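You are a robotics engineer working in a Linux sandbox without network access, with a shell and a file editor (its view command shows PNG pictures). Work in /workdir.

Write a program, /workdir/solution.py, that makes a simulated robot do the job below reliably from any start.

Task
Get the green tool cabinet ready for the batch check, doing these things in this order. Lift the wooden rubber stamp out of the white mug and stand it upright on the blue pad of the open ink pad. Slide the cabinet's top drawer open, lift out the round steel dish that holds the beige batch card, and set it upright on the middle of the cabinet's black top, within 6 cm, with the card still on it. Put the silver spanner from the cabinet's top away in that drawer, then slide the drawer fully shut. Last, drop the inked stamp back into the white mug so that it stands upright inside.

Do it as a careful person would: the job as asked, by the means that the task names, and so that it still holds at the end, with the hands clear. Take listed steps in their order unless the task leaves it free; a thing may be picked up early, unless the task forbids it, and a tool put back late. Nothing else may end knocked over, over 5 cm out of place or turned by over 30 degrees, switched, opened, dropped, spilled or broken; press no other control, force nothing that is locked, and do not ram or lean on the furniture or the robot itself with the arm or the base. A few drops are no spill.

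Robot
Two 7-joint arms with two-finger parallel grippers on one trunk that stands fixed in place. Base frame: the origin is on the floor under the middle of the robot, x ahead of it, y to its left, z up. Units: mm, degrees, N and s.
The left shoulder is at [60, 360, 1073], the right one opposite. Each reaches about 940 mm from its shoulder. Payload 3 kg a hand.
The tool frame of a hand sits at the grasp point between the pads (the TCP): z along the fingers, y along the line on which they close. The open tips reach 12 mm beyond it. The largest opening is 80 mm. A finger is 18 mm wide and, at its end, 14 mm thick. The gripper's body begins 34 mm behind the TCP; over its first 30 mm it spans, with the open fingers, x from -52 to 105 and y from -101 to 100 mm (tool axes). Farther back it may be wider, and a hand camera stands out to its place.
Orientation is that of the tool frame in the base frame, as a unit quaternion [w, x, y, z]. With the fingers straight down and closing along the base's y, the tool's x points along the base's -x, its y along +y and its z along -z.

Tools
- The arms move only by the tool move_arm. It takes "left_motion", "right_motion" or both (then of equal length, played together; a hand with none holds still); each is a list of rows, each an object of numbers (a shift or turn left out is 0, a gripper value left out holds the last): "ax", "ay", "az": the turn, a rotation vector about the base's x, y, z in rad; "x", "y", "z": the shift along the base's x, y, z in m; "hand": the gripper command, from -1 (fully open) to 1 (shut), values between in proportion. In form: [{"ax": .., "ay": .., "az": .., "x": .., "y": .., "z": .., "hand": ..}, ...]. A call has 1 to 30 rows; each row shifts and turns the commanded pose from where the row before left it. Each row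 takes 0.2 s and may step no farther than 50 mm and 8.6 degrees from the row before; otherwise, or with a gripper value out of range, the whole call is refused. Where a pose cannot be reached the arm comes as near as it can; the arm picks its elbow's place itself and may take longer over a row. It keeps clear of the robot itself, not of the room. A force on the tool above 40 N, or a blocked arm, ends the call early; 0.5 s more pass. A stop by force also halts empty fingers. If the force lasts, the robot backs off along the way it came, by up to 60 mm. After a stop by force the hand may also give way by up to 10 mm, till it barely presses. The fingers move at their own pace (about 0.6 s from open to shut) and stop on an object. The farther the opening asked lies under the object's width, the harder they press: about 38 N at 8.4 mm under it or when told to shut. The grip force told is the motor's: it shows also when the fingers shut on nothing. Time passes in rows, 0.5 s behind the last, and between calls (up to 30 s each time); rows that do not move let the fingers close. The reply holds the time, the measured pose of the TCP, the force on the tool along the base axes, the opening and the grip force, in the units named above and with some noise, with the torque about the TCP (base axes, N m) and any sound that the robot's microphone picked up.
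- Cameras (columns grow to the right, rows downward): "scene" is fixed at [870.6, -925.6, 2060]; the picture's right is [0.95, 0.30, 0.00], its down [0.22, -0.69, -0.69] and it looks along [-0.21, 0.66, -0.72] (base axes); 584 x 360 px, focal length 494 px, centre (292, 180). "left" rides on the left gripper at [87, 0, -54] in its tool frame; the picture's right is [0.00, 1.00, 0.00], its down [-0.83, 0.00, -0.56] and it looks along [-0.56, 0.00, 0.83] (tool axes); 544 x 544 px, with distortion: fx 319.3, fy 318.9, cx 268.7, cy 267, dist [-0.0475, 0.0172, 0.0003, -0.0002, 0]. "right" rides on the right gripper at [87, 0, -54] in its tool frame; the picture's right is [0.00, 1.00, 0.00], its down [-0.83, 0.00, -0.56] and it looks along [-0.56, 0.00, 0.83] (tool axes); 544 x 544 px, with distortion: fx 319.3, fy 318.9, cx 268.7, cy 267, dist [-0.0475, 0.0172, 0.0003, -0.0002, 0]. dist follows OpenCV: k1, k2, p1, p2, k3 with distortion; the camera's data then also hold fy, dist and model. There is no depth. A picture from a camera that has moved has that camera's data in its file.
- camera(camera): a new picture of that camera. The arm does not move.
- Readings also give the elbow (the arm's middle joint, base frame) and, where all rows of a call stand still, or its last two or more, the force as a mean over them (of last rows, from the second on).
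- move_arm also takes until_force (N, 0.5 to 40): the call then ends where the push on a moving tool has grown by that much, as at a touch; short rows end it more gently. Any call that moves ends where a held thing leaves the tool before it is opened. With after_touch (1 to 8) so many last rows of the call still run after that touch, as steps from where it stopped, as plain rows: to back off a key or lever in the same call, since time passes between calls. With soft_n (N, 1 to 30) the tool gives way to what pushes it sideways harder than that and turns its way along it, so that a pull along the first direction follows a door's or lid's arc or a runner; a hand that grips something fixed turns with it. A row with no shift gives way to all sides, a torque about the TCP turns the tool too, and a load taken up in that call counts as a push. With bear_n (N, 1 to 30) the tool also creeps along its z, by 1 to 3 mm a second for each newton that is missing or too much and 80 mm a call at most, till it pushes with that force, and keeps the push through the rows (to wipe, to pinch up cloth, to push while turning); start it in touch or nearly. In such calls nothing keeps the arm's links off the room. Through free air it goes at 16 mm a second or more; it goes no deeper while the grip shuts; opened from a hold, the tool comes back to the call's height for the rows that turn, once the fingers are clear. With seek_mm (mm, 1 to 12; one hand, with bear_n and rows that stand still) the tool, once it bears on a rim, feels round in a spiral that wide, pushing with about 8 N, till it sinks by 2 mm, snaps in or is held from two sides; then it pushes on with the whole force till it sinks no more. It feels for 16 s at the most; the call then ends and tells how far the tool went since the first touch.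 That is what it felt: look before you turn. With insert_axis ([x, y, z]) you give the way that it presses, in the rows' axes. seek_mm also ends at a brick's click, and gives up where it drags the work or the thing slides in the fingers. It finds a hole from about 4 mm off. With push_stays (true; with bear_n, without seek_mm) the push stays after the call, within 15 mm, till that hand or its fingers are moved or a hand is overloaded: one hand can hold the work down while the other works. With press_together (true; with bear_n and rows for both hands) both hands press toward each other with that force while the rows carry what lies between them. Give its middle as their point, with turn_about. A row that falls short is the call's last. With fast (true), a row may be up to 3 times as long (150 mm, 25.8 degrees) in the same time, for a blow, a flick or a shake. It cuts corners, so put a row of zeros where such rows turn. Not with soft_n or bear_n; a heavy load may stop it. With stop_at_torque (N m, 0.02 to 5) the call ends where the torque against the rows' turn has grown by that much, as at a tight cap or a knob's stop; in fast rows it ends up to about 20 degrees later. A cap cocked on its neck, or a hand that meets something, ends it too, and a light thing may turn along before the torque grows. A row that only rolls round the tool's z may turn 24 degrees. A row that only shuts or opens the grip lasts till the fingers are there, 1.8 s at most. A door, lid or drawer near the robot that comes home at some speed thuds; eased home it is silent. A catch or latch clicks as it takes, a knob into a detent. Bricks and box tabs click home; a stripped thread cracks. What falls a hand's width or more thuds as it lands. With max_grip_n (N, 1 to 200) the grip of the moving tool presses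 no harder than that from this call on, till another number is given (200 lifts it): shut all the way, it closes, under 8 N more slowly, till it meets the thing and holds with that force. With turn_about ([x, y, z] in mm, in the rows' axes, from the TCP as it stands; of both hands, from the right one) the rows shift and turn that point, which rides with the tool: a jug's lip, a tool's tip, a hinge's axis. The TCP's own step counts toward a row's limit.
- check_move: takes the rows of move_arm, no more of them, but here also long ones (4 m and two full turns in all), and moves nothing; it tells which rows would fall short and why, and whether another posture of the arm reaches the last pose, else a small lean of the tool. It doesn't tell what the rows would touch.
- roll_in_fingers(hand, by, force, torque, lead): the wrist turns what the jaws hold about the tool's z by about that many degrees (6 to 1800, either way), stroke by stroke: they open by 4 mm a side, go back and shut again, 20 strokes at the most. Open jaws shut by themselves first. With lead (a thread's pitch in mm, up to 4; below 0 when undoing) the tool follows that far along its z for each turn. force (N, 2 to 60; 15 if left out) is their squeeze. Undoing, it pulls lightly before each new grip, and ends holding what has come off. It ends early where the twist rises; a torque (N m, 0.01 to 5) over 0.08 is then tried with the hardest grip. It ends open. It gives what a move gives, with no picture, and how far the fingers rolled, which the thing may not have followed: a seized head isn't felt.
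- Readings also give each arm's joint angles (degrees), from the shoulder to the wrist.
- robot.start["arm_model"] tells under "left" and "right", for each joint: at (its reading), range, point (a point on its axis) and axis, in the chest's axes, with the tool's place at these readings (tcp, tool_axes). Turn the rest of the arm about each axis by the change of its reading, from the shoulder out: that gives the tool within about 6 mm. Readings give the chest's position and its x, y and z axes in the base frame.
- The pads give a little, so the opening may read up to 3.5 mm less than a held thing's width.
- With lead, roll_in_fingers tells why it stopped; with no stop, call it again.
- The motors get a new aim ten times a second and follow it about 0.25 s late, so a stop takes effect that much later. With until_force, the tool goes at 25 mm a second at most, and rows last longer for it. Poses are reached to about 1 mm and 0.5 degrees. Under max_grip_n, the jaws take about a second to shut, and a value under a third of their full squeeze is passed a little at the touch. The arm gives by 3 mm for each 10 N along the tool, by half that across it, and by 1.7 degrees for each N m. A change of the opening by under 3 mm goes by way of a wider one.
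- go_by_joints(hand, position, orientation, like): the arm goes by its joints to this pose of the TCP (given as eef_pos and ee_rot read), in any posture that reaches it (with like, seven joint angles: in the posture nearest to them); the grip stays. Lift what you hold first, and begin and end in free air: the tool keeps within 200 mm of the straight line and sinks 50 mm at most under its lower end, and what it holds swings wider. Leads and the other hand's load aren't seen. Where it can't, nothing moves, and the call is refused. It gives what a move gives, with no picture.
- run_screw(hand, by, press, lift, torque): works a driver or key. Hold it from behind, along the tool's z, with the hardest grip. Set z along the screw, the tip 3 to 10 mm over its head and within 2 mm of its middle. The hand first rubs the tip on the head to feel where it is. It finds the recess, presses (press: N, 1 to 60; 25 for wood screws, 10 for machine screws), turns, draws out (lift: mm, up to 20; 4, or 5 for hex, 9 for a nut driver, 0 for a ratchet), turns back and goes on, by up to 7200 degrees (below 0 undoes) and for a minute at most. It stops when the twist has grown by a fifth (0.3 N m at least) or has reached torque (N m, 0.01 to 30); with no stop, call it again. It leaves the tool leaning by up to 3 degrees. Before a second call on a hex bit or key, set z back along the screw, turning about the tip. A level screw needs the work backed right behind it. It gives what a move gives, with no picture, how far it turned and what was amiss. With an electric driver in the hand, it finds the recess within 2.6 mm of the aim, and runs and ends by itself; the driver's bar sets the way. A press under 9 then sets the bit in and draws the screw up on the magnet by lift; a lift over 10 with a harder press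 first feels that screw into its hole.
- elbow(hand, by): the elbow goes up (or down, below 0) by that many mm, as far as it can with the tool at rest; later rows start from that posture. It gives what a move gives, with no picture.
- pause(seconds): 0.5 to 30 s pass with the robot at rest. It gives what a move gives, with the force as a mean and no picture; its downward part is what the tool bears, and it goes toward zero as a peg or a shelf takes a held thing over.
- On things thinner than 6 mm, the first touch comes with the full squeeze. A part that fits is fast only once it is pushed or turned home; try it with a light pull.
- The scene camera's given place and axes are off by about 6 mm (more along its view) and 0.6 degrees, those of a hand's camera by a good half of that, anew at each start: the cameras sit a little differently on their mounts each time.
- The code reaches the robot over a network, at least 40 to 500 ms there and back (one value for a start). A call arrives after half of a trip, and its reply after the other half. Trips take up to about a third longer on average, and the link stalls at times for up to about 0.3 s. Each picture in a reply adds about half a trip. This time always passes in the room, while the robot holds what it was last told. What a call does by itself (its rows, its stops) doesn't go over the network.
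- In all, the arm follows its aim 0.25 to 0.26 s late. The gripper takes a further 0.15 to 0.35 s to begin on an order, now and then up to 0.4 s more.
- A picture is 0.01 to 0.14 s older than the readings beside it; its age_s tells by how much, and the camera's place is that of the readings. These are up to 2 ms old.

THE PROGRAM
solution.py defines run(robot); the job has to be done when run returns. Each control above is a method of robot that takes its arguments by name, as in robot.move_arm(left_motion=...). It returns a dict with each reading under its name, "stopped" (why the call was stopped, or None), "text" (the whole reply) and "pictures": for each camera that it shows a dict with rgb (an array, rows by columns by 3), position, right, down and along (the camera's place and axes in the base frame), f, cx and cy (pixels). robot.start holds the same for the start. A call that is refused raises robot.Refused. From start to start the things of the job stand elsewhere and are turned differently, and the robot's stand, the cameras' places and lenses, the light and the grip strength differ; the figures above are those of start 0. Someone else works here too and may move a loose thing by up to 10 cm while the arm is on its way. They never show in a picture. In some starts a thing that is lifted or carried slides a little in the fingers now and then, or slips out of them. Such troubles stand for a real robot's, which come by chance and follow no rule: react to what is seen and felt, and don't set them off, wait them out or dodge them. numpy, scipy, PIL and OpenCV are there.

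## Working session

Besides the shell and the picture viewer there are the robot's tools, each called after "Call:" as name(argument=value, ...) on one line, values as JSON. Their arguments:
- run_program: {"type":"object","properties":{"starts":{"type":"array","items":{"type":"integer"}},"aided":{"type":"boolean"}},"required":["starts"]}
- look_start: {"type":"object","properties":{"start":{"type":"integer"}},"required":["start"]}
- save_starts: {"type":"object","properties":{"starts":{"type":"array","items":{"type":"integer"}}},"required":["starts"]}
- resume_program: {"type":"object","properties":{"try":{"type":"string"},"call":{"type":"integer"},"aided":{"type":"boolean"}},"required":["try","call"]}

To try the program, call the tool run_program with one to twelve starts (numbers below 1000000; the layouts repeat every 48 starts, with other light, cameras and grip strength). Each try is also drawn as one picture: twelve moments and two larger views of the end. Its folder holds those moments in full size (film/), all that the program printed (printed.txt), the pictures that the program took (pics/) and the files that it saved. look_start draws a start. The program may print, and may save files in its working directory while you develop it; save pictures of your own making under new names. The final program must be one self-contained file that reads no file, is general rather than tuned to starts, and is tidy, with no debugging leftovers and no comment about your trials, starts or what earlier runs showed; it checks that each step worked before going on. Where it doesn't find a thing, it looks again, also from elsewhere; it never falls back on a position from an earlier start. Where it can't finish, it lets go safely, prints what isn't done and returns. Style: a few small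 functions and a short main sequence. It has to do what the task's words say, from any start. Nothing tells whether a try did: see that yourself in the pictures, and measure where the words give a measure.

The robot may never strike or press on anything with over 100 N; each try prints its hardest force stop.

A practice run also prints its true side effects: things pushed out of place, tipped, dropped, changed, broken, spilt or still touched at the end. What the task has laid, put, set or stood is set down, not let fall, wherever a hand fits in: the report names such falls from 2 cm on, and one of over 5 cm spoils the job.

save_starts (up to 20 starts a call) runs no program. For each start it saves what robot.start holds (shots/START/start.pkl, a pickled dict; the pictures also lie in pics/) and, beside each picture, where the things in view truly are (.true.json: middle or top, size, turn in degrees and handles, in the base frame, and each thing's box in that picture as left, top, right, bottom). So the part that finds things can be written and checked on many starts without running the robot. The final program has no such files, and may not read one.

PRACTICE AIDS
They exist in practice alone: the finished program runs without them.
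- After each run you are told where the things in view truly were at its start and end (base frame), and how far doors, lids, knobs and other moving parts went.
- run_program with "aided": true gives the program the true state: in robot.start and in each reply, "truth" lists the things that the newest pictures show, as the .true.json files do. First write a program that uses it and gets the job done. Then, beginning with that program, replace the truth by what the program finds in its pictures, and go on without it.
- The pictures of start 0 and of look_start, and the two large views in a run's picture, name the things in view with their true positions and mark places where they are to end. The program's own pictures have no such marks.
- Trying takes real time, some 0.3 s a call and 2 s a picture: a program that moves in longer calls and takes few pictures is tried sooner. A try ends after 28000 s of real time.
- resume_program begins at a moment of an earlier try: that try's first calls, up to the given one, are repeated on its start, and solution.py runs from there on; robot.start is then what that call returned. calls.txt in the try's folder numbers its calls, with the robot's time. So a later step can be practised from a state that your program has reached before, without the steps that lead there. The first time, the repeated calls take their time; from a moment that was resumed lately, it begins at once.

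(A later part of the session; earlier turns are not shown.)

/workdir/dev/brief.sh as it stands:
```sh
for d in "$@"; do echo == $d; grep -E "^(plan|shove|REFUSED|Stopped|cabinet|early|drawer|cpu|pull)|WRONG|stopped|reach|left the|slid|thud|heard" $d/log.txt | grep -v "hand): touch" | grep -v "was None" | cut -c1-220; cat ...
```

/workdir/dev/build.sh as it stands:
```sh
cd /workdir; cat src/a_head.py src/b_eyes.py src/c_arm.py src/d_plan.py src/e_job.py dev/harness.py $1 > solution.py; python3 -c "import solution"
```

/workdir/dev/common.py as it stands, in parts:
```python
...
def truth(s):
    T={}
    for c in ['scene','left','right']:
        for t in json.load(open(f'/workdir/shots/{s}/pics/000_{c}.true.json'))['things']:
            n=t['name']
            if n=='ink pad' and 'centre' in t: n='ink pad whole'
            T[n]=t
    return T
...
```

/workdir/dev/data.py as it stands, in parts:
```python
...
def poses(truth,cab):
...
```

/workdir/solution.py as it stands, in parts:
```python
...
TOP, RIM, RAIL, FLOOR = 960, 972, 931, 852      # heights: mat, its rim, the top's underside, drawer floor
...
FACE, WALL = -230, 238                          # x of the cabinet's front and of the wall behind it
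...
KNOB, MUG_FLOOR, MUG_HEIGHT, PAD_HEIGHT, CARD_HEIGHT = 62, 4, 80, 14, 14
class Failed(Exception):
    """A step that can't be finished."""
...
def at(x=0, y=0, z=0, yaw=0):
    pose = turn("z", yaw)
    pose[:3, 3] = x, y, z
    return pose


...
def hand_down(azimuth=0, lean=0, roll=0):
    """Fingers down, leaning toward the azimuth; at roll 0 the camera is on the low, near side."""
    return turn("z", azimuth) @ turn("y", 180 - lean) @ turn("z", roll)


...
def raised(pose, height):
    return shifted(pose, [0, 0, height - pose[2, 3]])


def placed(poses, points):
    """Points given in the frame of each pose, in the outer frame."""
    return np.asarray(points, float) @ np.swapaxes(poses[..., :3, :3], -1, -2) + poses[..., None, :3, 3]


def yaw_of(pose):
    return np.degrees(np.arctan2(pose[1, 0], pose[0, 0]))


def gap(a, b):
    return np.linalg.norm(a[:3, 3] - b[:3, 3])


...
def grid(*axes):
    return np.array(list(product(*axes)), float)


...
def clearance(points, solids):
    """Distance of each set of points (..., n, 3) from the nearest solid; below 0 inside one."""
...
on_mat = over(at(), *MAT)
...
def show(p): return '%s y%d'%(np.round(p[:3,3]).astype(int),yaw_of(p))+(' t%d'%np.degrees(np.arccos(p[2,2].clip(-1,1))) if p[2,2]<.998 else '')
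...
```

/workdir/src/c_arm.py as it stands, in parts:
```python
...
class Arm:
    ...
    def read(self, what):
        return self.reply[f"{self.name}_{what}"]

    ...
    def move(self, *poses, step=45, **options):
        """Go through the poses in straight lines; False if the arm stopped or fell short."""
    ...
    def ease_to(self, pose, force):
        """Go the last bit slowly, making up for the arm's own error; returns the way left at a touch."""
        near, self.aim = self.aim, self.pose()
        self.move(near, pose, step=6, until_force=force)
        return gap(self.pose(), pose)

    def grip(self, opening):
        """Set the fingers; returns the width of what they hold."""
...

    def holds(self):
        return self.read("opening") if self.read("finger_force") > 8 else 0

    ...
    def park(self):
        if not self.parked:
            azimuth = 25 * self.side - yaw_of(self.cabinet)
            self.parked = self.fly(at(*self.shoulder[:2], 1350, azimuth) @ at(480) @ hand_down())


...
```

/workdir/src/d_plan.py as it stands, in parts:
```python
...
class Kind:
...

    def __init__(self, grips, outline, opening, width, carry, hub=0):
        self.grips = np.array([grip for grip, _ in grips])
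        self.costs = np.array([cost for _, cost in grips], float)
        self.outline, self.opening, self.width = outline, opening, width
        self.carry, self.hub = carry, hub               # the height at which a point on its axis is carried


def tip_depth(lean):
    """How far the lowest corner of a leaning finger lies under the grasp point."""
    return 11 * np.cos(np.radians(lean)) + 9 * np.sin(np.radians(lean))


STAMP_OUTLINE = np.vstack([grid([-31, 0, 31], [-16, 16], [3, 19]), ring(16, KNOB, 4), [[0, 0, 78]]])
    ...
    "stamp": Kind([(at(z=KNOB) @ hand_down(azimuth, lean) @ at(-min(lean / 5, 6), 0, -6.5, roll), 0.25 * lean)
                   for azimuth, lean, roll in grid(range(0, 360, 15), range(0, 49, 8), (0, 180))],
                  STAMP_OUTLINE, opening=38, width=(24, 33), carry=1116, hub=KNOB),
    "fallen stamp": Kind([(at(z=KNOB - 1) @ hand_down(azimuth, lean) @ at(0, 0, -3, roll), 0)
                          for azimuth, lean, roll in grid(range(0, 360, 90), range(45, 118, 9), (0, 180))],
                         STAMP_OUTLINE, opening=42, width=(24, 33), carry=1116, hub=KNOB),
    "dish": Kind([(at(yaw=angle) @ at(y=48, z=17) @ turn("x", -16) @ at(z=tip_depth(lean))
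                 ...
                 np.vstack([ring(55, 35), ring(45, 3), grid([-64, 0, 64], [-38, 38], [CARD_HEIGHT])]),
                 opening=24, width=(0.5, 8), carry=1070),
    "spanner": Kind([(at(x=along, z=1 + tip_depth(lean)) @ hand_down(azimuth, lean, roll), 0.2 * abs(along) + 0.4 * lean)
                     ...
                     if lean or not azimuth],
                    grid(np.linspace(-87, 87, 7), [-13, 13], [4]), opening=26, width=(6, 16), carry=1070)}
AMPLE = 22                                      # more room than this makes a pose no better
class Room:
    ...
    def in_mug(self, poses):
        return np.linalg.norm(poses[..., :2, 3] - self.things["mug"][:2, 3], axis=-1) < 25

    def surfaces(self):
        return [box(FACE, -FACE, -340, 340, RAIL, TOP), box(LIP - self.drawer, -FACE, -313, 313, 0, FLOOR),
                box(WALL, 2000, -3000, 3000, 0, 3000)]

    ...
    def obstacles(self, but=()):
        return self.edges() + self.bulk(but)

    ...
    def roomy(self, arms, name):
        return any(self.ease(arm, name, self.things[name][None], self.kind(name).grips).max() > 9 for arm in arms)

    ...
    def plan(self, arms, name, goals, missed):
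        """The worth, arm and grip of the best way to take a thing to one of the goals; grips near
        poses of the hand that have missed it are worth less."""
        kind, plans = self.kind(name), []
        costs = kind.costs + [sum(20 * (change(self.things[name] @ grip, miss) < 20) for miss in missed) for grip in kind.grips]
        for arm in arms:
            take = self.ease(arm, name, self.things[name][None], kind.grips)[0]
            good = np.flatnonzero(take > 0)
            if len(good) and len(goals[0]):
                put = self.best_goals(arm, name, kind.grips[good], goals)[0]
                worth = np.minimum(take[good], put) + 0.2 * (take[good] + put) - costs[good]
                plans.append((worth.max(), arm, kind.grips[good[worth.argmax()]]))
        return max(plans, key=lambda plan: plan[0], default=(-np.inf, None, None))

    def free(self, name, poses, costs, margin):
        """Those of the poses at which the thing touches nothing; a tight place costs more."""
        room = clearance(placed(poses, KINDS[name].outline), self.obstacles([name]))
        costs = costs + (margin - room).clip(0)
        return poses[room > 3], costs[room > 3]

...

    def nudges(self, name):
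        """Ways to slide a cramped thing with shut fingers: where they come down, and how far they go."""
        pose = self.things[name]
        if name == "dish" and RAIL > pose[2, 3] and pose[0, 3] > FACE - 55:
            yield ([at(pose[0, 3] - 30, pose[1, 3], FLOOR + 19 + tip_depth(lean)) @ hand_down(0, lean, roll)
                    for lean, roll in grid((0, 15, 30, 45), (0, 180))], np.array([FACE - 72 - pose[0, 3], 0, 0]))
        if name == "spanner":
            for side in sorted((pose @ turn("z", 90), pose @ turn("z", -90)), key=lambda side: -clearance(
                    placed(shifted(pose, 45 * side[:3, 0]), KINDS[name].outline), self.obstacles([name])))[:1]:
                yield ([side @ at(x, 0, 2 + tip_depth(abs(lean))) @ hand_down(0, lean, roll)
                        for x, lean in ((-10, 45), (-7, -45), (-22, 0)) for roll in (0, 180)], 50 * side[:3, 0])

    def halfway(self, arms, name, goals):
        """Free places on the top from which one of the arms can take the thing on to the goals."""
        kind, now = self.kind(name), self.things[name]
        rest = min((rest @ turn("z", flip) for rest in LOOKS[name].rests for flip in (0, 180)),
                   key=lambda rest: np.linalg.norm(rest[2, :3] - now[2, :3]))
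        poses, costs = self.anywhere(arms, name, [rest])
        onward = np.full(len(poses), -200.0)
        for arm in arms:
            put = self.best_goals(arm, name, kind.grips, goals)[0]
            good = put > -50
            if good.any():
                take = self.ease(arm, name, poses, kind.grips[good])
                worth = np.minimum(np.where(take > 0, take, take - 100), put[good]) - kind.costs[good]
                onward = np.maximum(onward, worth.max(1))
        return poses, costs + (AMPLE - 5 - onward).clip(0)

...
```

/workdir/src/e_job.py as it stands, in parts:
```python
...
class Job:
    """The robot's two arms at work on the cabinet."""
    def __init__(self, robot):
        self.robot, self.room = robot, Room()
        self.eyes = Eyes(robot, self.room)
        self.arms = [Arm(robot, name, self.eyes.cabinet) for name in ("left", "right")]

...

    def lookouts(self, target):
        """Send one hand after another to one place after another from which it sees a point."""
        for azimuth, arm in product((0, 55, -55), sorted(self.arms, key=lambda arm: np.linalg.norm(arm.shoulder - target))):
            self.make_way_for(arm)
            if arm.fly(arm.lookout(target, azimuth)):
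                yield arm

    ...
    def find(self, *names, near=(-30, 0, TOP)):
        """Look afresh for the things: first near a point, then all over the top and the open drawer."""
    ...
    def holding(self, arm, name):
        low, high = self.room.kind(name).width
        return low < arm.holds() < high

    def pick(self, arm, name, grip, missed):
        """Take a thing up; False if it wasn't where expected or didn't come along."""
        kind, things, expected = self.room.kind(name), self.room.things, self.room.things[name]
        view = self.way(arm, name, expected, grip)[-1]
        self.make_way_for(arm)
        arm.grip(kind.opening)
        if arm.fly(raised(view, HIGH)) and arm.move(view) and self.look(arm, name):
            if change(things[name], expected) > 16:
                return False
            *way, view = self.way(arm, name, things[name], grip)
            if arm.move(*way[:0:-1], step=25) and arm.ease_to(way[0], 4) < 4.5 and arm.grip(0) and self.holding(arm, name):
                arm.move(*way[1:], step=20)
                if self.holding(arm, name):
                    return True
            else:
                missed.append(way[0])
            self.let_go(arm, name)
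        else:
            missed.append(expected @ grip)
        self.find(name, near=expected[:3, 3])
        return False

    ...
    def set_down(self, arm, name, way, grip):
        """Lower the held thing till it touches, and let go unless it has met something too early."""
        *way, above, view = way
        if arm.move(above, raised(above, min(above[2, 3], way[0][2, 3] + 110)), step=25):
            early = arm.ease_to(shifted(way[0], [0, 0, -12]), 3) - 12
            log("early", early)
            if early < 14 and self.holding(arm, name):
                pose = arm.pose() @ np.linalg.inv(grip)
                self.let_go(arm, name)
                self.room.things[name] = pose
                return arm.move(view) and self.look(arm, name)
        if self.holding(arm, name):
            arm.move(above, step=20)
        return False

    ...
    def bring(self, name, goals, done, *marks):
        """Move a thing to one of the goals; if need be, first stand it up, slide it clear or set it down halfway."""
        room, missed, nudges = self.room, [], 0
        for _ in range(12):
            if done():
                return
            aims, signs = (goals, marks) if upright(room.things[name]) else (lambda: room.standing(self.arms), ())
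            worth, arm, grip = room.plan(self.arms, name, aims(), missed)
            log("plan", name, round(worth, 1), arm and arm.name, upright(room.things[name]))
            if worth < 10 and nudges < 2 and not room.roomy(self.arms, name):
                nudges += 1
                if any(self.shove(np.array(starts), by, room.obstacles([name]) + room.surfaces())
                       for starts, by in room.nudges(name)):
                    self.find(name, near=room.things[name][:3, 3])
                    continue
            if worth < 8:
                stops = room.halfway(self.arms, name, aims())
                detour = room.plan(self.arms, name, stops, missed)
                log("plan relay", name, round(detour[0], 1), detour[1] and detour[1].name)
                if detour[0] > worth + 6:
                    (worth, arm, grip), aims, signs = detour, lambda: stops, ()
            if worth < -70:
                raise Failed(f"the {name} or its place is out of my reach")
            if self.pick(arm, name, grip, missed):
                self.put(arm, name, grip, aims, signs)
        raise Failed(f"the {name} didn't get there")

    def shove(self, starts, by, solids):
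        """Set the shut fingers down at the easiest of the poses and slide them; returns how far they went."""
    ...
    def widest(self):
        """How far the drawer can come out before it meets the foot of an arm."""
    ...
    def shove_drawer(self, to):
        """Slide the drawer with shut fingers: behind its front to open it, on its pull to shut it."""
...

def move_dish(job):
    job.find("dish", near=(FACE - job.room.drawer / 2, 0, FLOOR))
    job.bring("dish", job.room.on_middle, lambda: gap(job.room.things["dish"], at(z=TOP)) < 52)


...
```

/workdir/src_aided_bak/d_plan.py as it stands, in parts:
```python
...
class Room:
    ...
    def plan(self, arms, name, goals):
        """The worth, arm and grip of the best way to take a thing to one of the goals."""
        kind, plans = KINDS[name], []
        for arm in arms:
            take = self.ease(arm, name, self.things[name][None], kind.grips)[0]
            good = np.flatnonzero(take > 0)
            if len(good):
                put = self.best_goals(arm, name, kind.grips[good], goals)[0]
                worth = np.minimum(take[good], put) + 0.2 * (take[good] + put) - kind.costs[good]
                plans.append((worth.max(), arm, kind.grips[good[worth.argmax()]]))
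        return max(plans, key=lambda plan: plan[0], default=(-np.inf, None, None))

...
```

```bash
cd /workdir && python3 - <<'E'
import re
p='src/d_plan.py'; s=open(p).read()
a=s.index('    def nudges(self, name):'); b=s.index('    def halfway(')
s=s[:a]+'''    def hooks(self):
        """Ways to draw the dish out from under the top with shut fingers: where they may come down, and their stroke."""
        x, y, z = self.things["dish"][:3, 3]
        starts = np.array([at(x - 34, y, FLOOR + tip + tip_depth(lean)) @ hand_down(0, lean, roll)
                           for tip, lean, roll in grid((19, 25), (0, 15, 30, 45), (0, 180))])
        return [(starts, np.array([-stroke, 0, 0])) for stroke in (80, 60, 45, 30) if z < RAIL and x - stroke > FACE - 95]

    def nudges(self, arms, name):
        """Likewise for a cramped thing that lies on the top; those that leave it handiest come first."""
        pose, kind, nudges = self.things[name], self.kind(name), []
        for way, aside in grid(range(0, 360, 45), (0, -55, 55)) if kind.pokes else ():
            frame = at(*placed(pose, kind.outline).mean(0)[:2], TOP, yaw_of(pose) + way)
            local = np.linalg.inv(frame) @ pose
            met = [x for x, y, _ in placed(local, kind.outline) if abs(y - aside) < 17]
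            after = frame @ at(55 - 0.55 * abs(aside), yaw=-0.5 * aside) @ local
            if met and clearance(placed(after, kind.outline), self.obstacles([name])) > 3 and on_mat(*after[:2, 3]):
                ease = max(self.ease(arm, name, after[None], kind.grips).max() for arm in arms)
                starts = [frame @ at(min(met) + x, aside, tip + tip_depth(abs(lean))) @ hand_down(0, lean, roll)
                          for x, tip, lean in kind.pokes for roll in (0, 180)]
                nudges.append((ease - abs(aside) / 20 - way % 90 / 5, np.array(starts), 55 * frame[:3, 0]))
        return [nudge[1:] for nudge in sorted(nudges, key=lambda nudge: -nudge[0])]

'''+s[b:]
s=s.replace('''    def __init__(self, grips, outline, opening, width, carry, hub=0):''','''    def __init__(self, grips, outline, opening, width, sag, carry, hub=0, pokes=()):''')
s=s.replace('''        self.carry, self.hub = carry, hub               # the height at which a point on its axis is carried
''','''        self.sag = sag                                  # how far it may hang lower than thought
        self.carry, self.hub = carry, hub               # the height at which a point on its axis is carried
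        self.pokes = pokes                              # for pushing it: the fingers' distance, height and lean
''')
s=s.replace("range(0, 49, 8), (0, 180))],\n                  STAMP_OUTLINE, opening=38, width=(24, 33), carry","range(0, 57, 8), (0, 180))],\n                  STAMP_OUTLINE, opening=38, width=(24, 33), sag=14, carry")
s=s.replace("STAMP_OUTLINE, opening=42, width=(24, 33), carry=1116, hub=KNOB),","STAMP_OUTLINE, opening=42, width=(24, 33), sag=14, carry=1116, hub=KNOB,\n                         pokes=[(-19, 6, 45), (-13, 6, 0), (-30, 10, -30)]),")
s=s.replace("opening=24, width=(0.5, 8), carry=1070)","opening=24, width=(0.5, 8), sag=26, carry=1070)")
s=s.replace("opening=26, width=(6, 16), carry=1070)}","opening=26, width=(6, 16), sag=22, carry=1070,\n                    pokes=[(3, 2, 45), (6, 2, -45), (-9, 2, 0)])}")
s=s.replace('''        costs = costs + (margin - room).clip(0)
        return poses[room > 3], costs[room > 3]''','''        if room.max() <= 3:
            raise Failed(f"there is no room for the {name}")
        return poses[room > 3], (costs + (margin - room).clip(0))[room > 3]''')
s=s.replace("if len(good) and len(goals[0]):","if len(good):")
open(p,'w').write(s)

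p='src/e_job.py'; s=open(p).read()
s=s.replace('''            if arm.move(*way[:0:-1], step=25) and arm.ease_to(way[0], 4) < 4.5 and arm.grip(0) and self.holding(arm, name):''',
'''            if arm.move(*way[:0:-1], step=25) and arm.straddle(way[0], kind.opening) and arm.grip(0) and self.holding(arm, name):''')
s=s.replace("if early < 14 and","if early < self.room.kind(name).sag and")
s=s.replace("room, missed, nudges = self.room, [], 0","room, missed, nudges, relayed = self.room, [], 0, False")
s=s.replace("nudges < 2 and","nudges < 3 and")
s=s.replace('''                if any(self.shove(np.array(starts), by, room.obstacles([name]) + room.surfaces())
                       for starts, by in room.nudges(name)):''','''                if any(self.shove(starts, by, room.obstacles([name]) + room.surfaces())
                       for starts, by in (room.hooks() if name == "dish" else room.nudges(self.arms, name))):''')
s=s.replace("            if worth < 8:\n","            if worth < (-50 if relayed else 8):\n")
s=s.replace("                    (worth, arm, grip), aims, signs = detour, lambda: stops, ()\n","                    (worth, arm, grip), aims, signs, relayed = detour, lambda: stops, (), True\n")
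s=s.replace('''    def lookouts(self, target):''','''    def stand_clear(self):
        """Set down whatever is still in a hand, and take both hands away."""
        for arm in self.arms:
            if arm.holds() > 0.5:
                arm.ease_to(raised(arm.aim, FLOOR), 3)
                arm.grip(40)
            arm.park()

    def lookouts(self, target):''')
a=s.index('def move_dish(job):')
s=s[:a]+'''def centre_dish(job):
    job.bring("dish", job.room.on_middle, lambda: gap(job.room.things["dish"], at(z=TOP)) < 52)


def move_dish(job):
    job.find("dish", near=(FACE - job.room.drawer / 2, 0, FLOOR))
    centre_dish(job)


def stow_spanner(job):
    job.bring("spanner", job.room.into_drawer, lambda: job.room.things["spanner"][2, 3] < RAIL)


def shut_drawer(job):
    job.shove_drawer(0)
    del job.room.things["spanner"]


def return_stamp(job):
    for _ in range(2):
        job.find("mug", "stamp", "dish")
        centre_dish(job)
        job.bring("stamp", job.room.into_mug, lambda: job.room.in_mug(job.room.things["stamp"]), "mug")


STEPS = [("stand the stamp on the ink pad", ink_stamp), ("open the top drawer", open_drawer),
         ("set the dish on the middle of the top", move_dish), ("put the spanner in the drawer", stow_spanner),
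         ("shut the drawer", shut_drawer), ("put the stamp back in the mug", return_stamp)]


def run(robot):
    job, left = Job(robot), list(STEPS)
    try:
        while left:
            left[0][1](job)
            left.pop(0)
    except (Failed, robot.Refused) as why:
        print(f"Stopped: {why}. Not done:", "; ".join(name for name, _ in left))
    job.stand_clear()

'''
open(p,'w').write(s)

p='src/c_arm.py'; s=open(p).read()
s=s.replace('''    def holds(self):''','''    def straddle(self, pose, opening):
        """Ease the open fingers round a thing; if their backs brush against something, narrow them and go on."""
        left = self.ease_to(pose, 4)
        if 2.5 < left < 12:
            self.grip(opening - 5)
            left = self.ease_to(pose, 4)
        return left < 4.5

    def holds(self):''')
open(p,'w').write(s)
E
sh dev/build.sh; cat > /tmp/tn.py <<'E'
import sys,time; sys.path.insert(0,'/workdir/dev')
from offl import *
from solution import *
import solution
class Stop(Exception): pass
def lg(*a):
    if a[0]=='shove': print('   ',*a); raise Stop
solution.log=lg
for s in (37,18,25,8,12,29):
  j=job(s); room=j.room; T=room.things; T['stamp']=T['pad'].copy(); room.drawer=j.widest(); T['dish']=at(0,0,960,0); name='spanner'
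  if s==29: T['dish']=at(-221,-68,852,0); name='dish'
  print(s,show(T[name]),room.roomy(j.arms,name)); t=time.time()
  for k,(starts,by) in enumerate(room.hooks() if name=='dish' else room.nudges(j.arms,name)):
    try: j.shove(starts,by,room.obstacles([name])+room.surfaces())
    except Stop: print('   nudge',k,time.time()-t); break
E
python3 /tmp/tn.py
```

```text
37 [-104  -99  960] y-177 False
    shove 25.289423285569722 right [-158.6 -108.9  976.1] [ 0.  -0.7 -0.7] [-2.9 54.9  0. ]
   nudge 1 0.09001612663269043
18 [-201  -30  960] y89 False
    shove 34.67976379394531 left [-211.   -30.   976.1] [ 0.7 -0.  -0.7] [55. -0.  0.]
   nudge 0 0.051195621490478516
25 [-202  -70  960] y-83 False
    shove 31.27037011118454 left [-211.9  -71.2  976.1] [ 0.7  0.1 -0.7] [54.6  6.7  0. ]
   nudge 0 0.031502485275268555
8 [-193  -39  960] y87 False
    shove 21.26233558421704 left [-215.   -37.8  973. ] [ 0. -0. -1.] [54.9 -2.9  0. ]
   nudge 0 0.053086280822753906
12 [-195  -42  960] y-82 True
    shove 32.17547413251224 left [-212.6   11.1  976.1] [ 0.7  0.1 -0.7] [54.5  7.7  0. ]
   nudge 0 0.06966185569763184
29 [-221  -68  852] y0 False
    shove 4.8131103515625 right [-255.  -68.  885.] [ 0.5  0.  -0.9] [-60   0   0]
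   nudge 1 0.008333206176757812
```

Call:
run_program(starts=[37,29,41,40,11], aided=true)

```text
start 37: the program ran to its end; ended at 331 s after 169 calls; force stops 0; side effects: none; picture: runs/015_start37/film.png
truly, at the start (base frame, mm): rubber stamp middle [719.0, -350.0, 1003.0], turned 0.0 degrees; ink pad top [838.0, 129.0, 974.0], turned 175.0 degrees; top tool cabinet drawer middle [719.0, -150.0, 872.0], slid to 0.0 (shut 0.0, open 375.0); tool cabinet top top [818.0, -150.0, 960.0], turned -90.0 degrees; spanner middle [714.0, -249.0, 964.0], turned -177.0 degrees; enamel mug middle [734.0, -350.0, 1000.0], turned 0.0 degrees
truly, at the end (base frame, mm): rubber stamp middle [721.0, -348.0, 1003.0], turned -76.0 degrees; ink pad top [838.0, 129.0, 974.0], turned 175.0 degrees; top tool cabinet drawer middle [719.0, -150.0, 872.0], slid to -0.0 (shut 0.0, open 375.0); steel parts dish middle [819.0, -145.0, 977.0], turned 177.0 degrees; tool cabinet top top [818.0, -150.0, 960.0], turned -90.0 degrees; enamel mug middle [735.0, -349.0, 1000.0], turned 0.0 degrees
truly, parts that move: top tool cabinet drawer slides from 0 (shut) to 375 (open) mm: 0 at the start, 0 to 361.7 on the way, -0 at the end; second tool cabinet drawer slides from 0 (shut) to 375 (open) mm: 0 at the start, 0 to 0 on the way, 0 at the end; third tool cabinet drawer slides from 0 (shut) to 375 (open) mm: 0 at the start, 0 to 0 on the way, 0 at the end; fourth tool cabinet drawer slides from 0 (shut) to 375 (open) mm: 0 at the start, 0 to 0 on the way, 0 at the end

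start 29: the program ran to its end; ended at 287 s after 157 calls; force stops 1, the hardest at 40 N; side effects: none; picture: runs/015_start29/film.png
truly, at the start (base frame, mm): rubber stamp middle [686.0, 375.0, 1003.0], turned 45.0 degrees; ink pad top [624.0, 750.0, 974.0], turned 74.0 degrees; top tool cabinet drawer middle [544.0, 473.0, 872.0], slid to 0.0 (shut 0.0, open 375.0); tool cabinet top top [614.0, 543.0, 960.0], turned -45.0 degrees; spanner middle [550.0, 365.0, 964.0], turned 115.0 degrees; enamel mug middle [697.0, 385.0, 1000.0], turned 45.0 degrees
truly, at the end (base frame, mm): rubber stamp middle [684.0, 377.0, 1003.0], turned 43.0 degrees; ink pad top [624.0, 750.0, 974.0], turned 74.0 degrees; top tool cabinet drawer middle [544.0, 473.0, 872.0], slid to -0.0 (shut 0.0, open 375.0); steel parts dish middle [612.0, 548.0, 977.0], turned 45.0 degrees; tool cabinet top top [614.0, 543.0, 960.0], turned -45.0 degrees; enamel mug middle [696.0, 385.0, 1000.0], turned 45.0 degrees; batch card middle [612.0, 548.0, 974.0], turned 45.0 degrees; ink pad middle [590.0, 760.0, 968.0], turned 74.0 degrees
truly, parts that move: top tool cabinet drawer slides from 0 (shut) to 375 (open) mm: 0 at the start, 0 to 181.2 on the way, -0 at the end; second tool cabinet drawer slides from 0 (shut) to 375 (open) mm: 0 at the start, 0 to 0 on the way, 0 at the end; third tool cabinet drawer slides from 0 (shut) to 375 (open) mm: 0 at the start, 0 to 0 on the way, 0 at the end; fourth tool cabinet drawer slides from 0 (shut) to 375 (open) mm: 0 at the start, 0 to 0 on the way, 0 at the end

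start 41: the program ran to its end; ended at 39 s after 21 calls; force stops 0; side effects: none; picture: runs/015_start41/film.png
truly, at the start (base frame, mm): rubber stamp middle [718.0, 293.0, 1003.0], turned 45.0 degrees; ink pad top [621.0, 671.0, 974.0], turned 69.0 degrees; top tool cabinet drawer middle [579.0, 438.0, 872.0], slid to 0.0 (shut 0.0, open 375.0); tool cabinet top top [649.0, 508.0, 960.0], turned -45.0 degrees; spanner middle [575.0, 394.0, 964.0], turned 128.0 degrees; enamel mug middle [728.0, 304.0, 1000.0], turned 45.0 degrees
truly, at the end (base frame, mm): rubber stamp middle [721.0, 701.0, 982.0], turned -167.0 degrees; ink pad top [621.0, 671.0, 974.0], turned 69.0 degrees; top tool cabinet drawer middle [579.0, 438.0, 872.0], slid to 0.0 (shut 0.0, open 375.0); tool cabinet top top [649.0, 508.0, 960.0], turned -45.0 degrees; spanner middle [575.0, 394.0, 964.0], turned 128.0 degrees; enamel mug middle [728.0, 304.0, 1000.0], turned 45.0 degrees; ink pad middle [587.0, 684.0, 968.0], turned 69.0 degrees
truly, parts that move: top tool cabinet drawer slides from 0 (shut) to 375 (open) mm: 0 at the start, 0 to 0 on the way, 0 at the end; second tool cabinet drawer slides from 0 (shut) to 375 (open) mm: 0 at the start, 0 to 0 on the way, 0 at the end; third tool cabinet drawer slides from 0 (shut) to 375 (open) mm: 0 at the start, 0 to 0 on the way, 0 at the end
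Stopped: the stamp or its place is out of my reach. Not done: stand the stamp on the ink pad; open the top drawer; set the dish on the middle of the top; put the spanner in the drawer; shut the drawer; put the stamp back in the mug

start 40: the program ran to its end; ended at 522 s after 253 calls; force stops 0; side effects: none; picture: runs/015_start40/film.png
truly, at the start (base frame, mm): rubber stamp middle [955.0, -177.0, 1003.0], turned 45.0 degrees; ink pad top [876.0, 142.0, 974.0], turned 49.0 degrees; top tool cabinet drawer middle [756.0, -92.0, 872.0], slid to 0.0 (shut 0.0, open 375.0); tool cabinet top top [826.0, -23.0, 960.0], turned -45.0 degrees; spanner middle [600.0, 16.0, 964.0], turned 21.0 degrees; enamel mug middle [965.0, -166.0, 1000.0], turned 45.0 degrees
truly, at the end (base frame, mm): rubber stamp middle [952.0, -175.0, 1003.0], turned -82.0 degrees; ink pad top [877.0, 142.0, 974.0], turned 49.0 degrees; top tool cabinet drawer middle [756.0, -92.0, 872.0], slid to -0.0 (shut 0.0, open 375.0); steel parts dish middle [824.0, -25.0, 977.0], turned 42.0 degrees; tool cabinet top top [826.0, -23.0, 960.0], turned -45.0 degrees; enamel mug middle [963.0, -165.0, 1000.0], turned 45.0 degrees
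truly, parts that move: top tool cabinet drawer slides from 0 (shut) to 375 (open) mm: 0 at the start, 0 to 367.2 on the way, -0 at the end; second tool cabinet drawer slides from 0 (shut) to 375 (open) mm: 0 at the start, 0 to 0 on the way, 0 at the end; third tool cabinet drawer slides from 0 (shut) to 375 (open) mm: 0 at the start, 0 to 0 on the way, 0 at the end; fourth tool cabinet drawer slides from 0 (shut) to 375 (open) mm: 0 at the start, 0 to 0 on the way, 0 at the end

start 11: the program ran to its end; ended at 390 s after 199 calls; force stops 1, the hardest at 40 N; side effects: spanner was dropped, not set down; picture: runs/015_start11/film.png
truly, at the start (base frame, mm): rubber stamp middle [750.0, -190.0, 1003.0], turned 0.0 degrees; ink pad top [977.0, 207.0, 974.0], turned 168.0 degrees; top tool cabinet drawer middle [719.0, -50.0, 872.0], slid to 0.0 (shut 0.0, open 375.0); tool cabinet top top [818.0, -50.0, 960.0], turned -90.0 degrees; spanner middle [709.0, 108.0, 964.0], turned -84.0 degrees; enamel mug middle [765.0, -190.0, 1000.0], turned 0.0 degrees
truly, at the end (base frame, mm): rubber stamp middle [748.0, -190.0, 1003.0], turned -120.0 degrees; ink pad top [977.0, 207.0, 974.0], turned 168.0 degrees; top tool cabinet drawer middle [719.0, -50.0, 872.0], slid to -0.0 (shut 0.0, open 375.0); steel parts dish middle [816.0, -50.0, 977.0], turned -115.0 degrees; tool cabinet top top [818.0, -50.0, 960.0], turned -90.0 degrees; enamel mug middle [765.0, -190.0, 1000.0], turned 0.0 degrees
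truly, parts that move: top tool cabinet drawer slides from 0 (shut) to 375 (open) mm: 0 at the start, 0 to 363.3 on the way, -0 at the end; second tool cabinet drawer slides from 0 (shut) to 375 (open) mm: 0 at the start, 0 to 0 on the way, 0 at the end; third tool cabinet drawer slides from 0 (shut) to 375 (open) mm: 0 at the start, 0 to 0 on the way, 0 at the end; fourth tool cabinet drawer slides from 0 (shut) to 375 (open) mm: 0 at the start, 0 to 0 on the way, 0 at the end
```

```bash
cd /workdir
sh dev/brief.sh runs/015* | grep -v WRONG
```

```text
== runs/015_start11
cabinet [818.1 -51.5] 0.16 rough [813.8 -48.1]
plan stamp -21.2 left True
plan relay stamp 13.4 right
early 0.3663588708198642
plan stamp 10.2 left True
early 1.0956583751498332
pull right 100 0
drawer 170.09910488805662
shove 52.080848693847656 left [-356.1    0.   914. ] [ 0.  0. -1.] [-209.9    0.     0. ]
drawer 352.7060344760473
shove 60.0 left [-538.7    0.   914. ] [ 0.  0. -1.] [-27.3   0.    0. ]
drawer 363.4078915810114
plan dish 30.8 left True
early 4.729408199825315
plan spanner 30.8 left True
#104 209.7 L move 1  [-111.3  157.3  972.5] F [ 0 -1  0] w 16.9 q [ 20  31   2  89  -1  60 -62] stopped in row 1 (left hand): the force on the tool passed its limit at 40 N (the readings are from after the stop); the com
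#107 214.4 L move 8  [-110.5  157.7 1082.9] F [0 0 0] w 0.0 q [ 19  27   3  80  -1  74 -62] stopped in row 8 (left hand): the held thing left the tool; the commanded pose is now the measured one
plan spanner 30.8 left True
plan spanner 30.8 left True
#135 264.2 L move 12  [-330.    38.9 1082.5] F [-1 -1  1] w 0.1 q [ 36   3   5 113   0  64  19] heard: thud stopped in row 11 (left hand): the held thing left the tool; the commanded pose is now the measured one
shove 35.40125983274186 right [-655.4  120.   921.3] [ 0.4  0.  -0.9] [388.4   0.    0. ]
drawer -0.41939630189710897
plan stamp -4.7 left True
plan relay stamp 16.8 left
early 0.11774873971692301
plan stamp 28.8 right True
early -1.2845551904803205
cpu 37.178628364
== runs/015_start29
cabinet [614.4 544.1] 45.25 rough [601.1 553.2]
plan stamp 30.8 left True
plan stamp 30.8 left True
early 0.8649640840121773
pull left -200 0
drawer 169.06728448116263
plan dish -inf None True
shove 4.011749267578125 right [-250.2  -66.6  885. ] [ 0.5  0.  -0.9] [-60   0   0]
plan dish -223.7 right True
shove 19.66973876953125 right [-288.6  -65.7  888. ] [ 0.  0. -1.] [-60   0   0]
plan dish 6.6 left True
shove 27.0 right [-318.4  -66.2  888. ] [ 0.  0. -1.] [-30   0   0]
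plan dish 11.7 left True
early 6.04359978044921
plan spanner -32.2 left True
plan relay spanner -26.2 left
#108 201.0 L move 1  [-167.8  -69.   972.5] F [0 0 0] w 14.4 q [ -1  -3  -1 138   0  45 -67] stopped in row 1 (left hand): the force on the tool passed its limit at 40 N (the readings are from after the stop); the comman
early -7.663142203699962
shove 58.0 right [-461.1  -40.   921.3] [ 0.4  0.  -0.9] [194.1   0.    0. ]
drawer 1.2225984624495823
plan stamp 30.8 left True
early -0.271787900258726
cpu 20.052310251
== runs/015_start37
cabinet [ 817.7 -150.5] -0.12 rough [ 816. -149.]
plan stamp -5.1 right True
plan relay stamp 30.8 right
early -1.0124402583363246
plan stamp 26.8 left True
early -0.8908716567462118
pull left 100 0
drawer 169.39964144865957
shove 50.01534461975098 left [-355.4    0.   914. ] [ 0.  0. -1.] [-210.6    0.     0. ]
drawer 361.6654633207703
plan dish 30.8 right True
early 5.319071059271639
plan spanner -15.0 right True
shove 27.223556031500756 right [-158.3 -107.6  976.1] [ 0.  -0.7 -0.7] [-2.8 54.9  0. ]
plan spanner 14.0 right True
early 0.36165502460512045
shove 39.902033062519195 left [-653.7   80.   921.3] [ 0.4  0.  -0.9] [386.7   0.    0. ]
drawer -0.37180218806338416
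plan stamp -5.5 right True
plan relay stamp 26.8 left
early -0.7329543970224179
plan stamp 30.8 right True
early -1.00961600863333
cpu 30.901753054
== runs/015_start40
cabinet [826.2 -25.1] 44.67 rough [824.5 -20.3]
plan stamp -158.0 right True
plan relay stamp -4.1 right
early -1.0168602347711193
plan stamp 22.8 left True
early 0.6266295127474102
pull right -100 0
drawer 171.18739064590625
shove 54.0 right [-357.2 -120.   914. ] [ 0.  0. -1.] [-208.8    0.     0. ]
drawer 364.8093520129305
plan dish 30.8 left True
early 6.9410053986159
plan spanner 30.8 right True
early 0.5564794967192697
shove 52.0 right [-656.8 -160.   921.3] [ 0.4  0.  -0.9] [389.8   0.    0. ]
drawer -2.67409575274138
plan stamp -259.5 left True
plan relay stamp -6.8 left
#129 273.1 L move 24  [  37.2  123.9 1124.9] F [1 0 0] w 0.0 q [ 12  27   8  79  12  57 -47] stopped in row 11 (left hand): the held thing left the tool; the commanded pose is now the measured one
plan stamp 1.5 left False
#140 295.4 L move 6 4 [ 113.3  102.  1001.3] F [ 0 -1 -1] w 42.2 q [  21   65   -8   28   -2   84 -111] left hand out of reach, approached as far as the arm can: row 5 (row 5: the arm is stretched; short by 3.0 mm and 0.
#142 299.3 L move 3 4 [113.4 102.8 998.5] F [ 0 -1  1] w 36.9 q [  22   61   -8   34   -3   81 -111] left hand out of reach, approached as far as the arm can: row 2 (row 2: the arm is stretched; short by 3.0 mm and 0.0 d
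plan stamp -17.1 left False
#153 323.6 L move 6 4 [113.2 104.2 998.4] F [1 0 0] w 42.0 q [  21   66   -7   26   -3   85 -108] left hand out of reach, approached as far as the arm can: row 6 (row 6: the arm is stretched; short by 7.0 mm and 0.0 degr
#155 326.2 L move 3 4 [112.8 103.6 996.3] F [0 0 1] w 36.9 q [  21   66   -8   26   -3   85 -108] left hand out of reach, approached as far as the arm can: row 3 (row 3: the arm is stretched; short by 6.0 mm and 0.0 degr
plan stamp -37.5 left False
#166 350.1 L move 6 4 [ 112.1  106.4 1002.2] F [0 0 0] w 41.8 q [  20   65   -5   27   -5   86 -104] left hand out of reach, approached as far as the arm can: row 5 (row 5: the arm is stretched; short by 5.0 mm and 0.0 d
#168 352.9 L move 3 4 [112.9 105.9 998.5] F [ 0 -1 -1] w 37.0 q [  21   63   -8   31   -3   83 -105] left hand out of reach, approached as far as the arm can: row 3 (row 3: the arm is stretched; short by 6.0 mm and 0.0 d
plan stamp -36.6 left False
#179 376.4 L move 6 4 [ 111.3  108.  1002. ] F [0 1 0] w 42.0 q [  21   65   -7   27   -3   86 -102] left hand out of reach, approached as far as the arm can: row 5 (row 5: the arm is stretched; short by 4.0 mm and 0.0 d
#181 379.3 L move 3 4 [111.2 106.7 997.4] F [-1  0 -1] w 37.0 q [  21   65   -7   28   -3   85 -102] left hand out of reach, approached as far as the arm can: row 3 (row 3: the arm is stretched; short by 6.0 mm and 0.0 d
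plan stamp -56.4 left False
plan relay stamp 17.3 left
early -2.165129481188327
plan stamp 30.8 right False
early 1.855150861490431
plan stamp -3.5 right True
plan stamp -3.5 right True
early 8.549231602992947
cpu 45.961086057
== runs/015_start41
cabinet [650.8 504.8] 44.82 rough [645.5 507.4]
plan stamp 30.8 left True
#15 27.3 L move 11  [  77.6   46.1 1136.4] F [1 0 0] w 0.0 q [ -8  18 -15  85   4  77  48] heard: thud
plan stamp -inf None False
plan relay stamp -inf None
cpu 8.060874239
Stopped: the stamp or its place is out of my reach. Not done: stand the stamp on the ink pad; open the top drawer; set the dish on the middle of the top; put the spanner in the drawer; shut the drawer; put the stamp back in the mug
```

```bash
cd /workdir && grep -A52 "^plan spanner" runs/015_start11/log.txt | cut -c1-210 | head -60; echo; grep -A12 "^plan relay spanner" runs/015_start29/log.txt | cut -c1-200;  tail -22 runs/015_start41/log.txt | cut -c1-200
```

```text
plan spanner 30.8 left True
#97 197.7 L move 1  [ -55.1   55.8 1112.2] F [ 1 -1 -1] w 25.7 q [ 45  41 -32  62  28  68  60]
#98 199.1 L move 3  [ -65.2   61.5 1220.2] F [-1  0  0] w 25.7 q [ 38  44 -30  39  27  86  65]
#99 203.0 L go_b 0  [-109.3  159.  1220.4] F [0 0 1] w 25.7 q [ 20  32   1  52  -1  97 -62]
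#100 204.4 L move 3  [-108.8  158.  1097. ] F [0 0 1] w 25.7 q [ 20  27   2  77  -1  76 -62]
#101 camera left
   see spanner! 0.85 [-111  157  960] y-84 err [-2.3 -2.4 -0. ]
#102 206.8 L move 6  [-110.6  158.2  996.3] F [ 0 -1  0] w 25.7 q [ 20  30   2  88  -1  63 -62]
#103 208.7 L move 6 4 [-111.   157.2  972.4] F [-1  0  1] w 25.7 q [ 20  31   2  89  -1  60 -62]
#104 209.7 L move 1  [-111.3  157.3  972.5] F [ 0 -1  0] w 16.9 q [ 20  31   2  89  -1  60 -62] stopped in row 1 (left hand): the force on the tool passed its limit at 40 N (the readings are from after the stop
#105 210.5 L move 1  [-111.3  157.   973.8] F [1 0 0] w 16.9 q [ 20  31   2  89  -1  60 -62]
#106 211.8 L move 1  [-111.3  157.1  973.7] F [0 0 0] w 12.7 q [ 20  31   2  89  -1  60 -62]
#107 214.4 L move 8  [-110.5  157.7 1082.9] F [0 0 0] w 0.0 q [ 19  27   3  80  -1  74 -62] stopped in row 8 (left hand): the held thing left the tool; the commanded pose is now the measured one
#108 215.7 L move 1  [-110.4  157.7 1082.9] F [0 0 1] w 25.8 q [ 19  27   3  80  -1  74 -62]
#109 216.5 L move 1  [-110.8  157.6 1099.7] F [0 0 1] w 25.8 q [ 19  26   3  77  -1  76 -62]
#110 217.9 L move 3  [-111.   156.5 1221. ] F [0 0 0] w 25.8 q [ 20  32   4  51  -2  97 -62]
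#111 221.0 L go_b 0  [-339.1  158.6 1369.7] F [0 0 0] w 25.8 q [ 29 -11   4  89  -4  95  32]
#112 camera left
   see dish 0.69 [ -1   0 960] y-114 err [ 1.4 -1.1 -0. ]
   see mug 0.69 [ -65 -141  960] y0 err [ 3.8 -2.9 -0. ]
   see pad 0.33 [157 258 974] y167 err [-2.3  0.3 -0. ]
   see spanner! 0.80 [-109  158  960] y-83 err [ 1.2 -1.  -0. ]
plan spanner 30.8 left True
#113 225.1 L move 1  [-339.1  158.6 1369.6] F [0 0 0] w 25.8 q [ 29 -11   4  89  -4  95  32]
#114 228.1 L go_b 0  [-109.1  158.1 1220.4] F [0 0 0] w 25.8 q [ 22  32  -1  51   1  97 -62]
#115 229.4 L move 3  [-110.1  158.4 1097.7] F [0 0 1] w 25.8 q [ 21  27   0  78   0  76 -62]
#116 camera left
   see spanner! 0.85 [-113  157  960] y-83 err [-2.1 -1.6 -0. ]
#117 231.8 L move 6  [-112.8  157.   996.5] F [ 0  0 -1] w 25.8 q [ 21  29   0  88   0  62 -62]
#118 233.6 L move 6 4 [-111.9  157.9  972.2] F [0 1 1] w 26.2 q [ 21  31   0  90   0  60 -62]
#119 234.9 L move 1  [-112.   157.7  972.5] F [0 0 4] w 12.9 q [ 21  31   0  90   0  60 -62]
#120 237.1 L move 8  [-112.9  157.3 1081.5] F [ 0 -1  0] w 0.0 q [ 21  26   1  81   0  73 -61]
#121 238.3 L move 1  [-112.9  157.4 1081.6] F [ 1  1 -1] w 25.9 q [ 21  26   1  81   0  73 -61]
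#122 239.2 L move 1  [-111.6  157.5 1099.5] F [1 0 0] w 25.9 q [ 20  26   1  78   0  76 -61]
#123 240.4 L move 3  [-112.5  157.5 1218.3] F [0 0 0] w 25.9 q [ 20  31   2  54  -1  96 -61]
#124 243.5 L go_b 0  [-338.9  157.8 1370. ] F [0 0 0] w 25.9 q [ 30 -11   3  88  -4  96  33]
#125 camera left
   see dish 0.69 [  0   0 960] y-114 err [ 1.8 -1.3 -0. ]
   see mug 0.70 [ -65 -141  960] y0 err [ 4.3 -3.  -0. ] WRONG true [ -69 -138  960] y0 tilt 0
   see pad 0.33 [159 257 974] y167 err [-1.  -0.6 -0. ]
   see spanner! 0.79 [-106  156  960] y-91 err [ 1.7 -1.6 -0. ]
plan spanner 30.8 left True
#126 248.6 L move 1  [-338.9  157.8 1370.2] F [0 0 0] w 25.9 q [ 30 -11   3  88  -4  96  32]
#127 251.8 L go_b 0  [-105.7  156.7 1219.6] F [-1  0 -1] w 25.9 q [ 19  34   4  48  -2  98 -69]
#128 253.2 L move 3  [-105.   155.8 1097.6] F [0 0 1] w 25.9 q [ 21  28   1  76   0  76 -69]
#129 camera left
   see spanner! 0.85 [-111  155  960] y-91 err [-2.8 -2.3 -0. ]
#130 255.6 L move 6  [-110.3  155.6  995.4] F [ 1  1 -1] w 25.9 q [ 20  30   2  87  -1  63 -69]
#131 257.5 L move 6 4 [-110.   155.5  972.8] F [0 0 0] w 25.9 q [ 20  31   2  89  -1  60 -69]
#132 258.7 L move 1  [-110.   155.5  972.9] F [0 0 0] w 12.9 q [ 20  31   2  89  -1  60 -69]
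#133 260.9 L move 8  [-109.8  156.3 1081.6] F [ 0 -1  0] w 12.9 q [ 20  27   2  79  -1  74 -69]
#134 camera left
#135 264.2 L move 12  [-330.    38.9 1082.5] F [-1 -1  1] w 0.1 q [ 36   3   5 113   0  64  19] heard: thud stopped in row 11 (left hand): the held thing left the tool; the commanded pose is now the measured on
      off [71.7 38.9  0.5] lean 0
#136 265.5 L move 1  [-328.9   39.4 1082.8] F [0 0 1] w 25.9 q [ 36   3   5 113   0  64  19]
#137 266.3 L move 1  [-328.9   39.7 1099.8] F [-1  1  0] w 25.9 q [ 36   2   5 111   0  66  19]
#138 267.6 L move 3  [-328.2   39.8 1219.2] F [-1  0 -1] w 25.9 q [35  1  6 95  0 84 19]
#139 270.1 L go_b 0  [-321.4  615.5 1349.9] F [-1  0  0] w 25.9 q [-24  -9   0  87   0 101   0]
#140 273.5 R go_b 0  [-560.4   38.7 1369.7] F [ 0 -1 -1] w 50.1 q [ 65 -25   0 100  -8 100  63]
#141 camera right

plan relay spanner -26.2 left
#99 190.0 L move 1  [ -78.4   16.2 1113.6] F [0 0 0] w 26.2 q [ 14 -17 -24 134 -30  52 -66]
#100 191.2 L move 3  [ -78.9   17.4 1221.1] F [0 0 0] w 26.2 q [ 15 -20 -22 121 -27  67 -71]
#101 192.6 L go_b 0  [-166.3  -70.2 1219.7] F [-1  0  0] w 26.2 q [ -1 -13  -1 111   0  82 -67]
#102 193.7 L move 3  [-165.8  -66.  1096.3] F [ 1 -1  2] w 26.2 q [ -1 -12  -1 128   0  64 -67]
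      off [-0.1  4.  -0.7] lean 0
#103 camera left
   see spanner! 0.89 [-173  -80  960] y69 err [-0.3 -0.1  0. ]
#104 196.1 L move 6  [-170.9  -67.4  997. ] F [0 0 0] w 26.2 q [ -1  -6  -1 137   0  49 -66]
#105 197.9 L move 6 4 [-167.4  -71.7  972.3] F [-2 -1  3] w 26.6 q [ -1  -2  -1 137   0  45 -67]
#106 199.1 L move 1  [-167.3  -71.8  972.3] F [-1  0  3] w 21.7 q [ -1  -2  -1 137   0  45 -67]
#107 200.0 L move 2 4 [-168.3  -69.4  972.3] F [ 1 -2  3] w 21.5 q [ -1  -3  -1 138   0  45 -67]
#108 201.0 L move 1  [-167.8  -69.   972.5] F [0 0 0] w 14.4 q [ -1  -3  -1 138   0  45 -67] stopped in row 1 (left hand): the force on the tool passed its limit at 40 N (the readings are from after t
#10 18.2 L move 5  [-100.4 -198.1 1057.7] F [0 0 0] w 37.7 q [ 8 21 -3 92  1 67 53]
#11 20.2 L move 6 4 [-102.3 -196.7 1031.7] F [0 1 0] w 37.7 q [ 8 22 -3 95  1 64 53]
#12 21.5 L move 1  [-102.3 -197.  1032.2] F [ 1 -1  1] w 30.0 q [ 8 21 -3 95  1 63 53]
#13 23.6 L move 7  [-101.6 -196.9 1121.7] F [ 1  0 -1] w 30.0 q [ 8 19 -3 86  1 75 53]
#14 camera left
   held stamp! 0.95 [-101 -197 1052] y0 err [-0.5 -0.2 -0.9]
   see mug 0.53 [-103 -198  960] y-63 err [-0.7 -1.  -0. ]
#15 27.3 L move 11  [  77.6   46.1 1136.4] F [1 0 0] w 0.0 q [ -8  18 -15  85   4  77  48] heard: thud
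#16 28.7 L move 1  [  77.6   46.3 1136.2] F [0 0 0] w 38.0 q [ -8  18 -15  85   4  77  48]
#17 29.6 L move 1  [  77.6   46.3 1136.2] F [-1  0  0] w 38.0 q [ -8  18 -15  85   4  77  48]
#18 30.7 L move 2  [  75.    47.8 1220.6] F [ 1 -1  0] w 38.0 q [ -9  19 -15  71   4  90  48]
      off [-3.   2.6  0.6] lean 1
#19 32.6 L go_b 0  [-152.1   44.9 1370.4] F [-1  0  0] w 38.0 q [ -6 -17   0  94  -5  96  38]
#20 camera left
   see mug 0.72 [-103 -200  960] y0 err [-0.6 -3.2 -0. ]
   see pad! 0.88 [ 95 137 974] y24 err [-1.5 -2.  -0. ]
   see spanner 1.11 [-132  -27  960] y83 err [-0.6 -1.9 -0. ]
   see stamp! 0.76 [155 111 995] y139 t108 err [-1.2  2.   2.5] true [156 109 993] y136 t106 tilt 108
plan stamp -inf None False
plan relay stamp -inf None
#21 38.7 L go_b 0  [ -69.5  151.7 1350.1] F [-1  0  0] w 38.0 q [-25  -9   0  87   0 102   0]
cpu 8.060874239
```

View /workdir/runs/015_start41/film.png

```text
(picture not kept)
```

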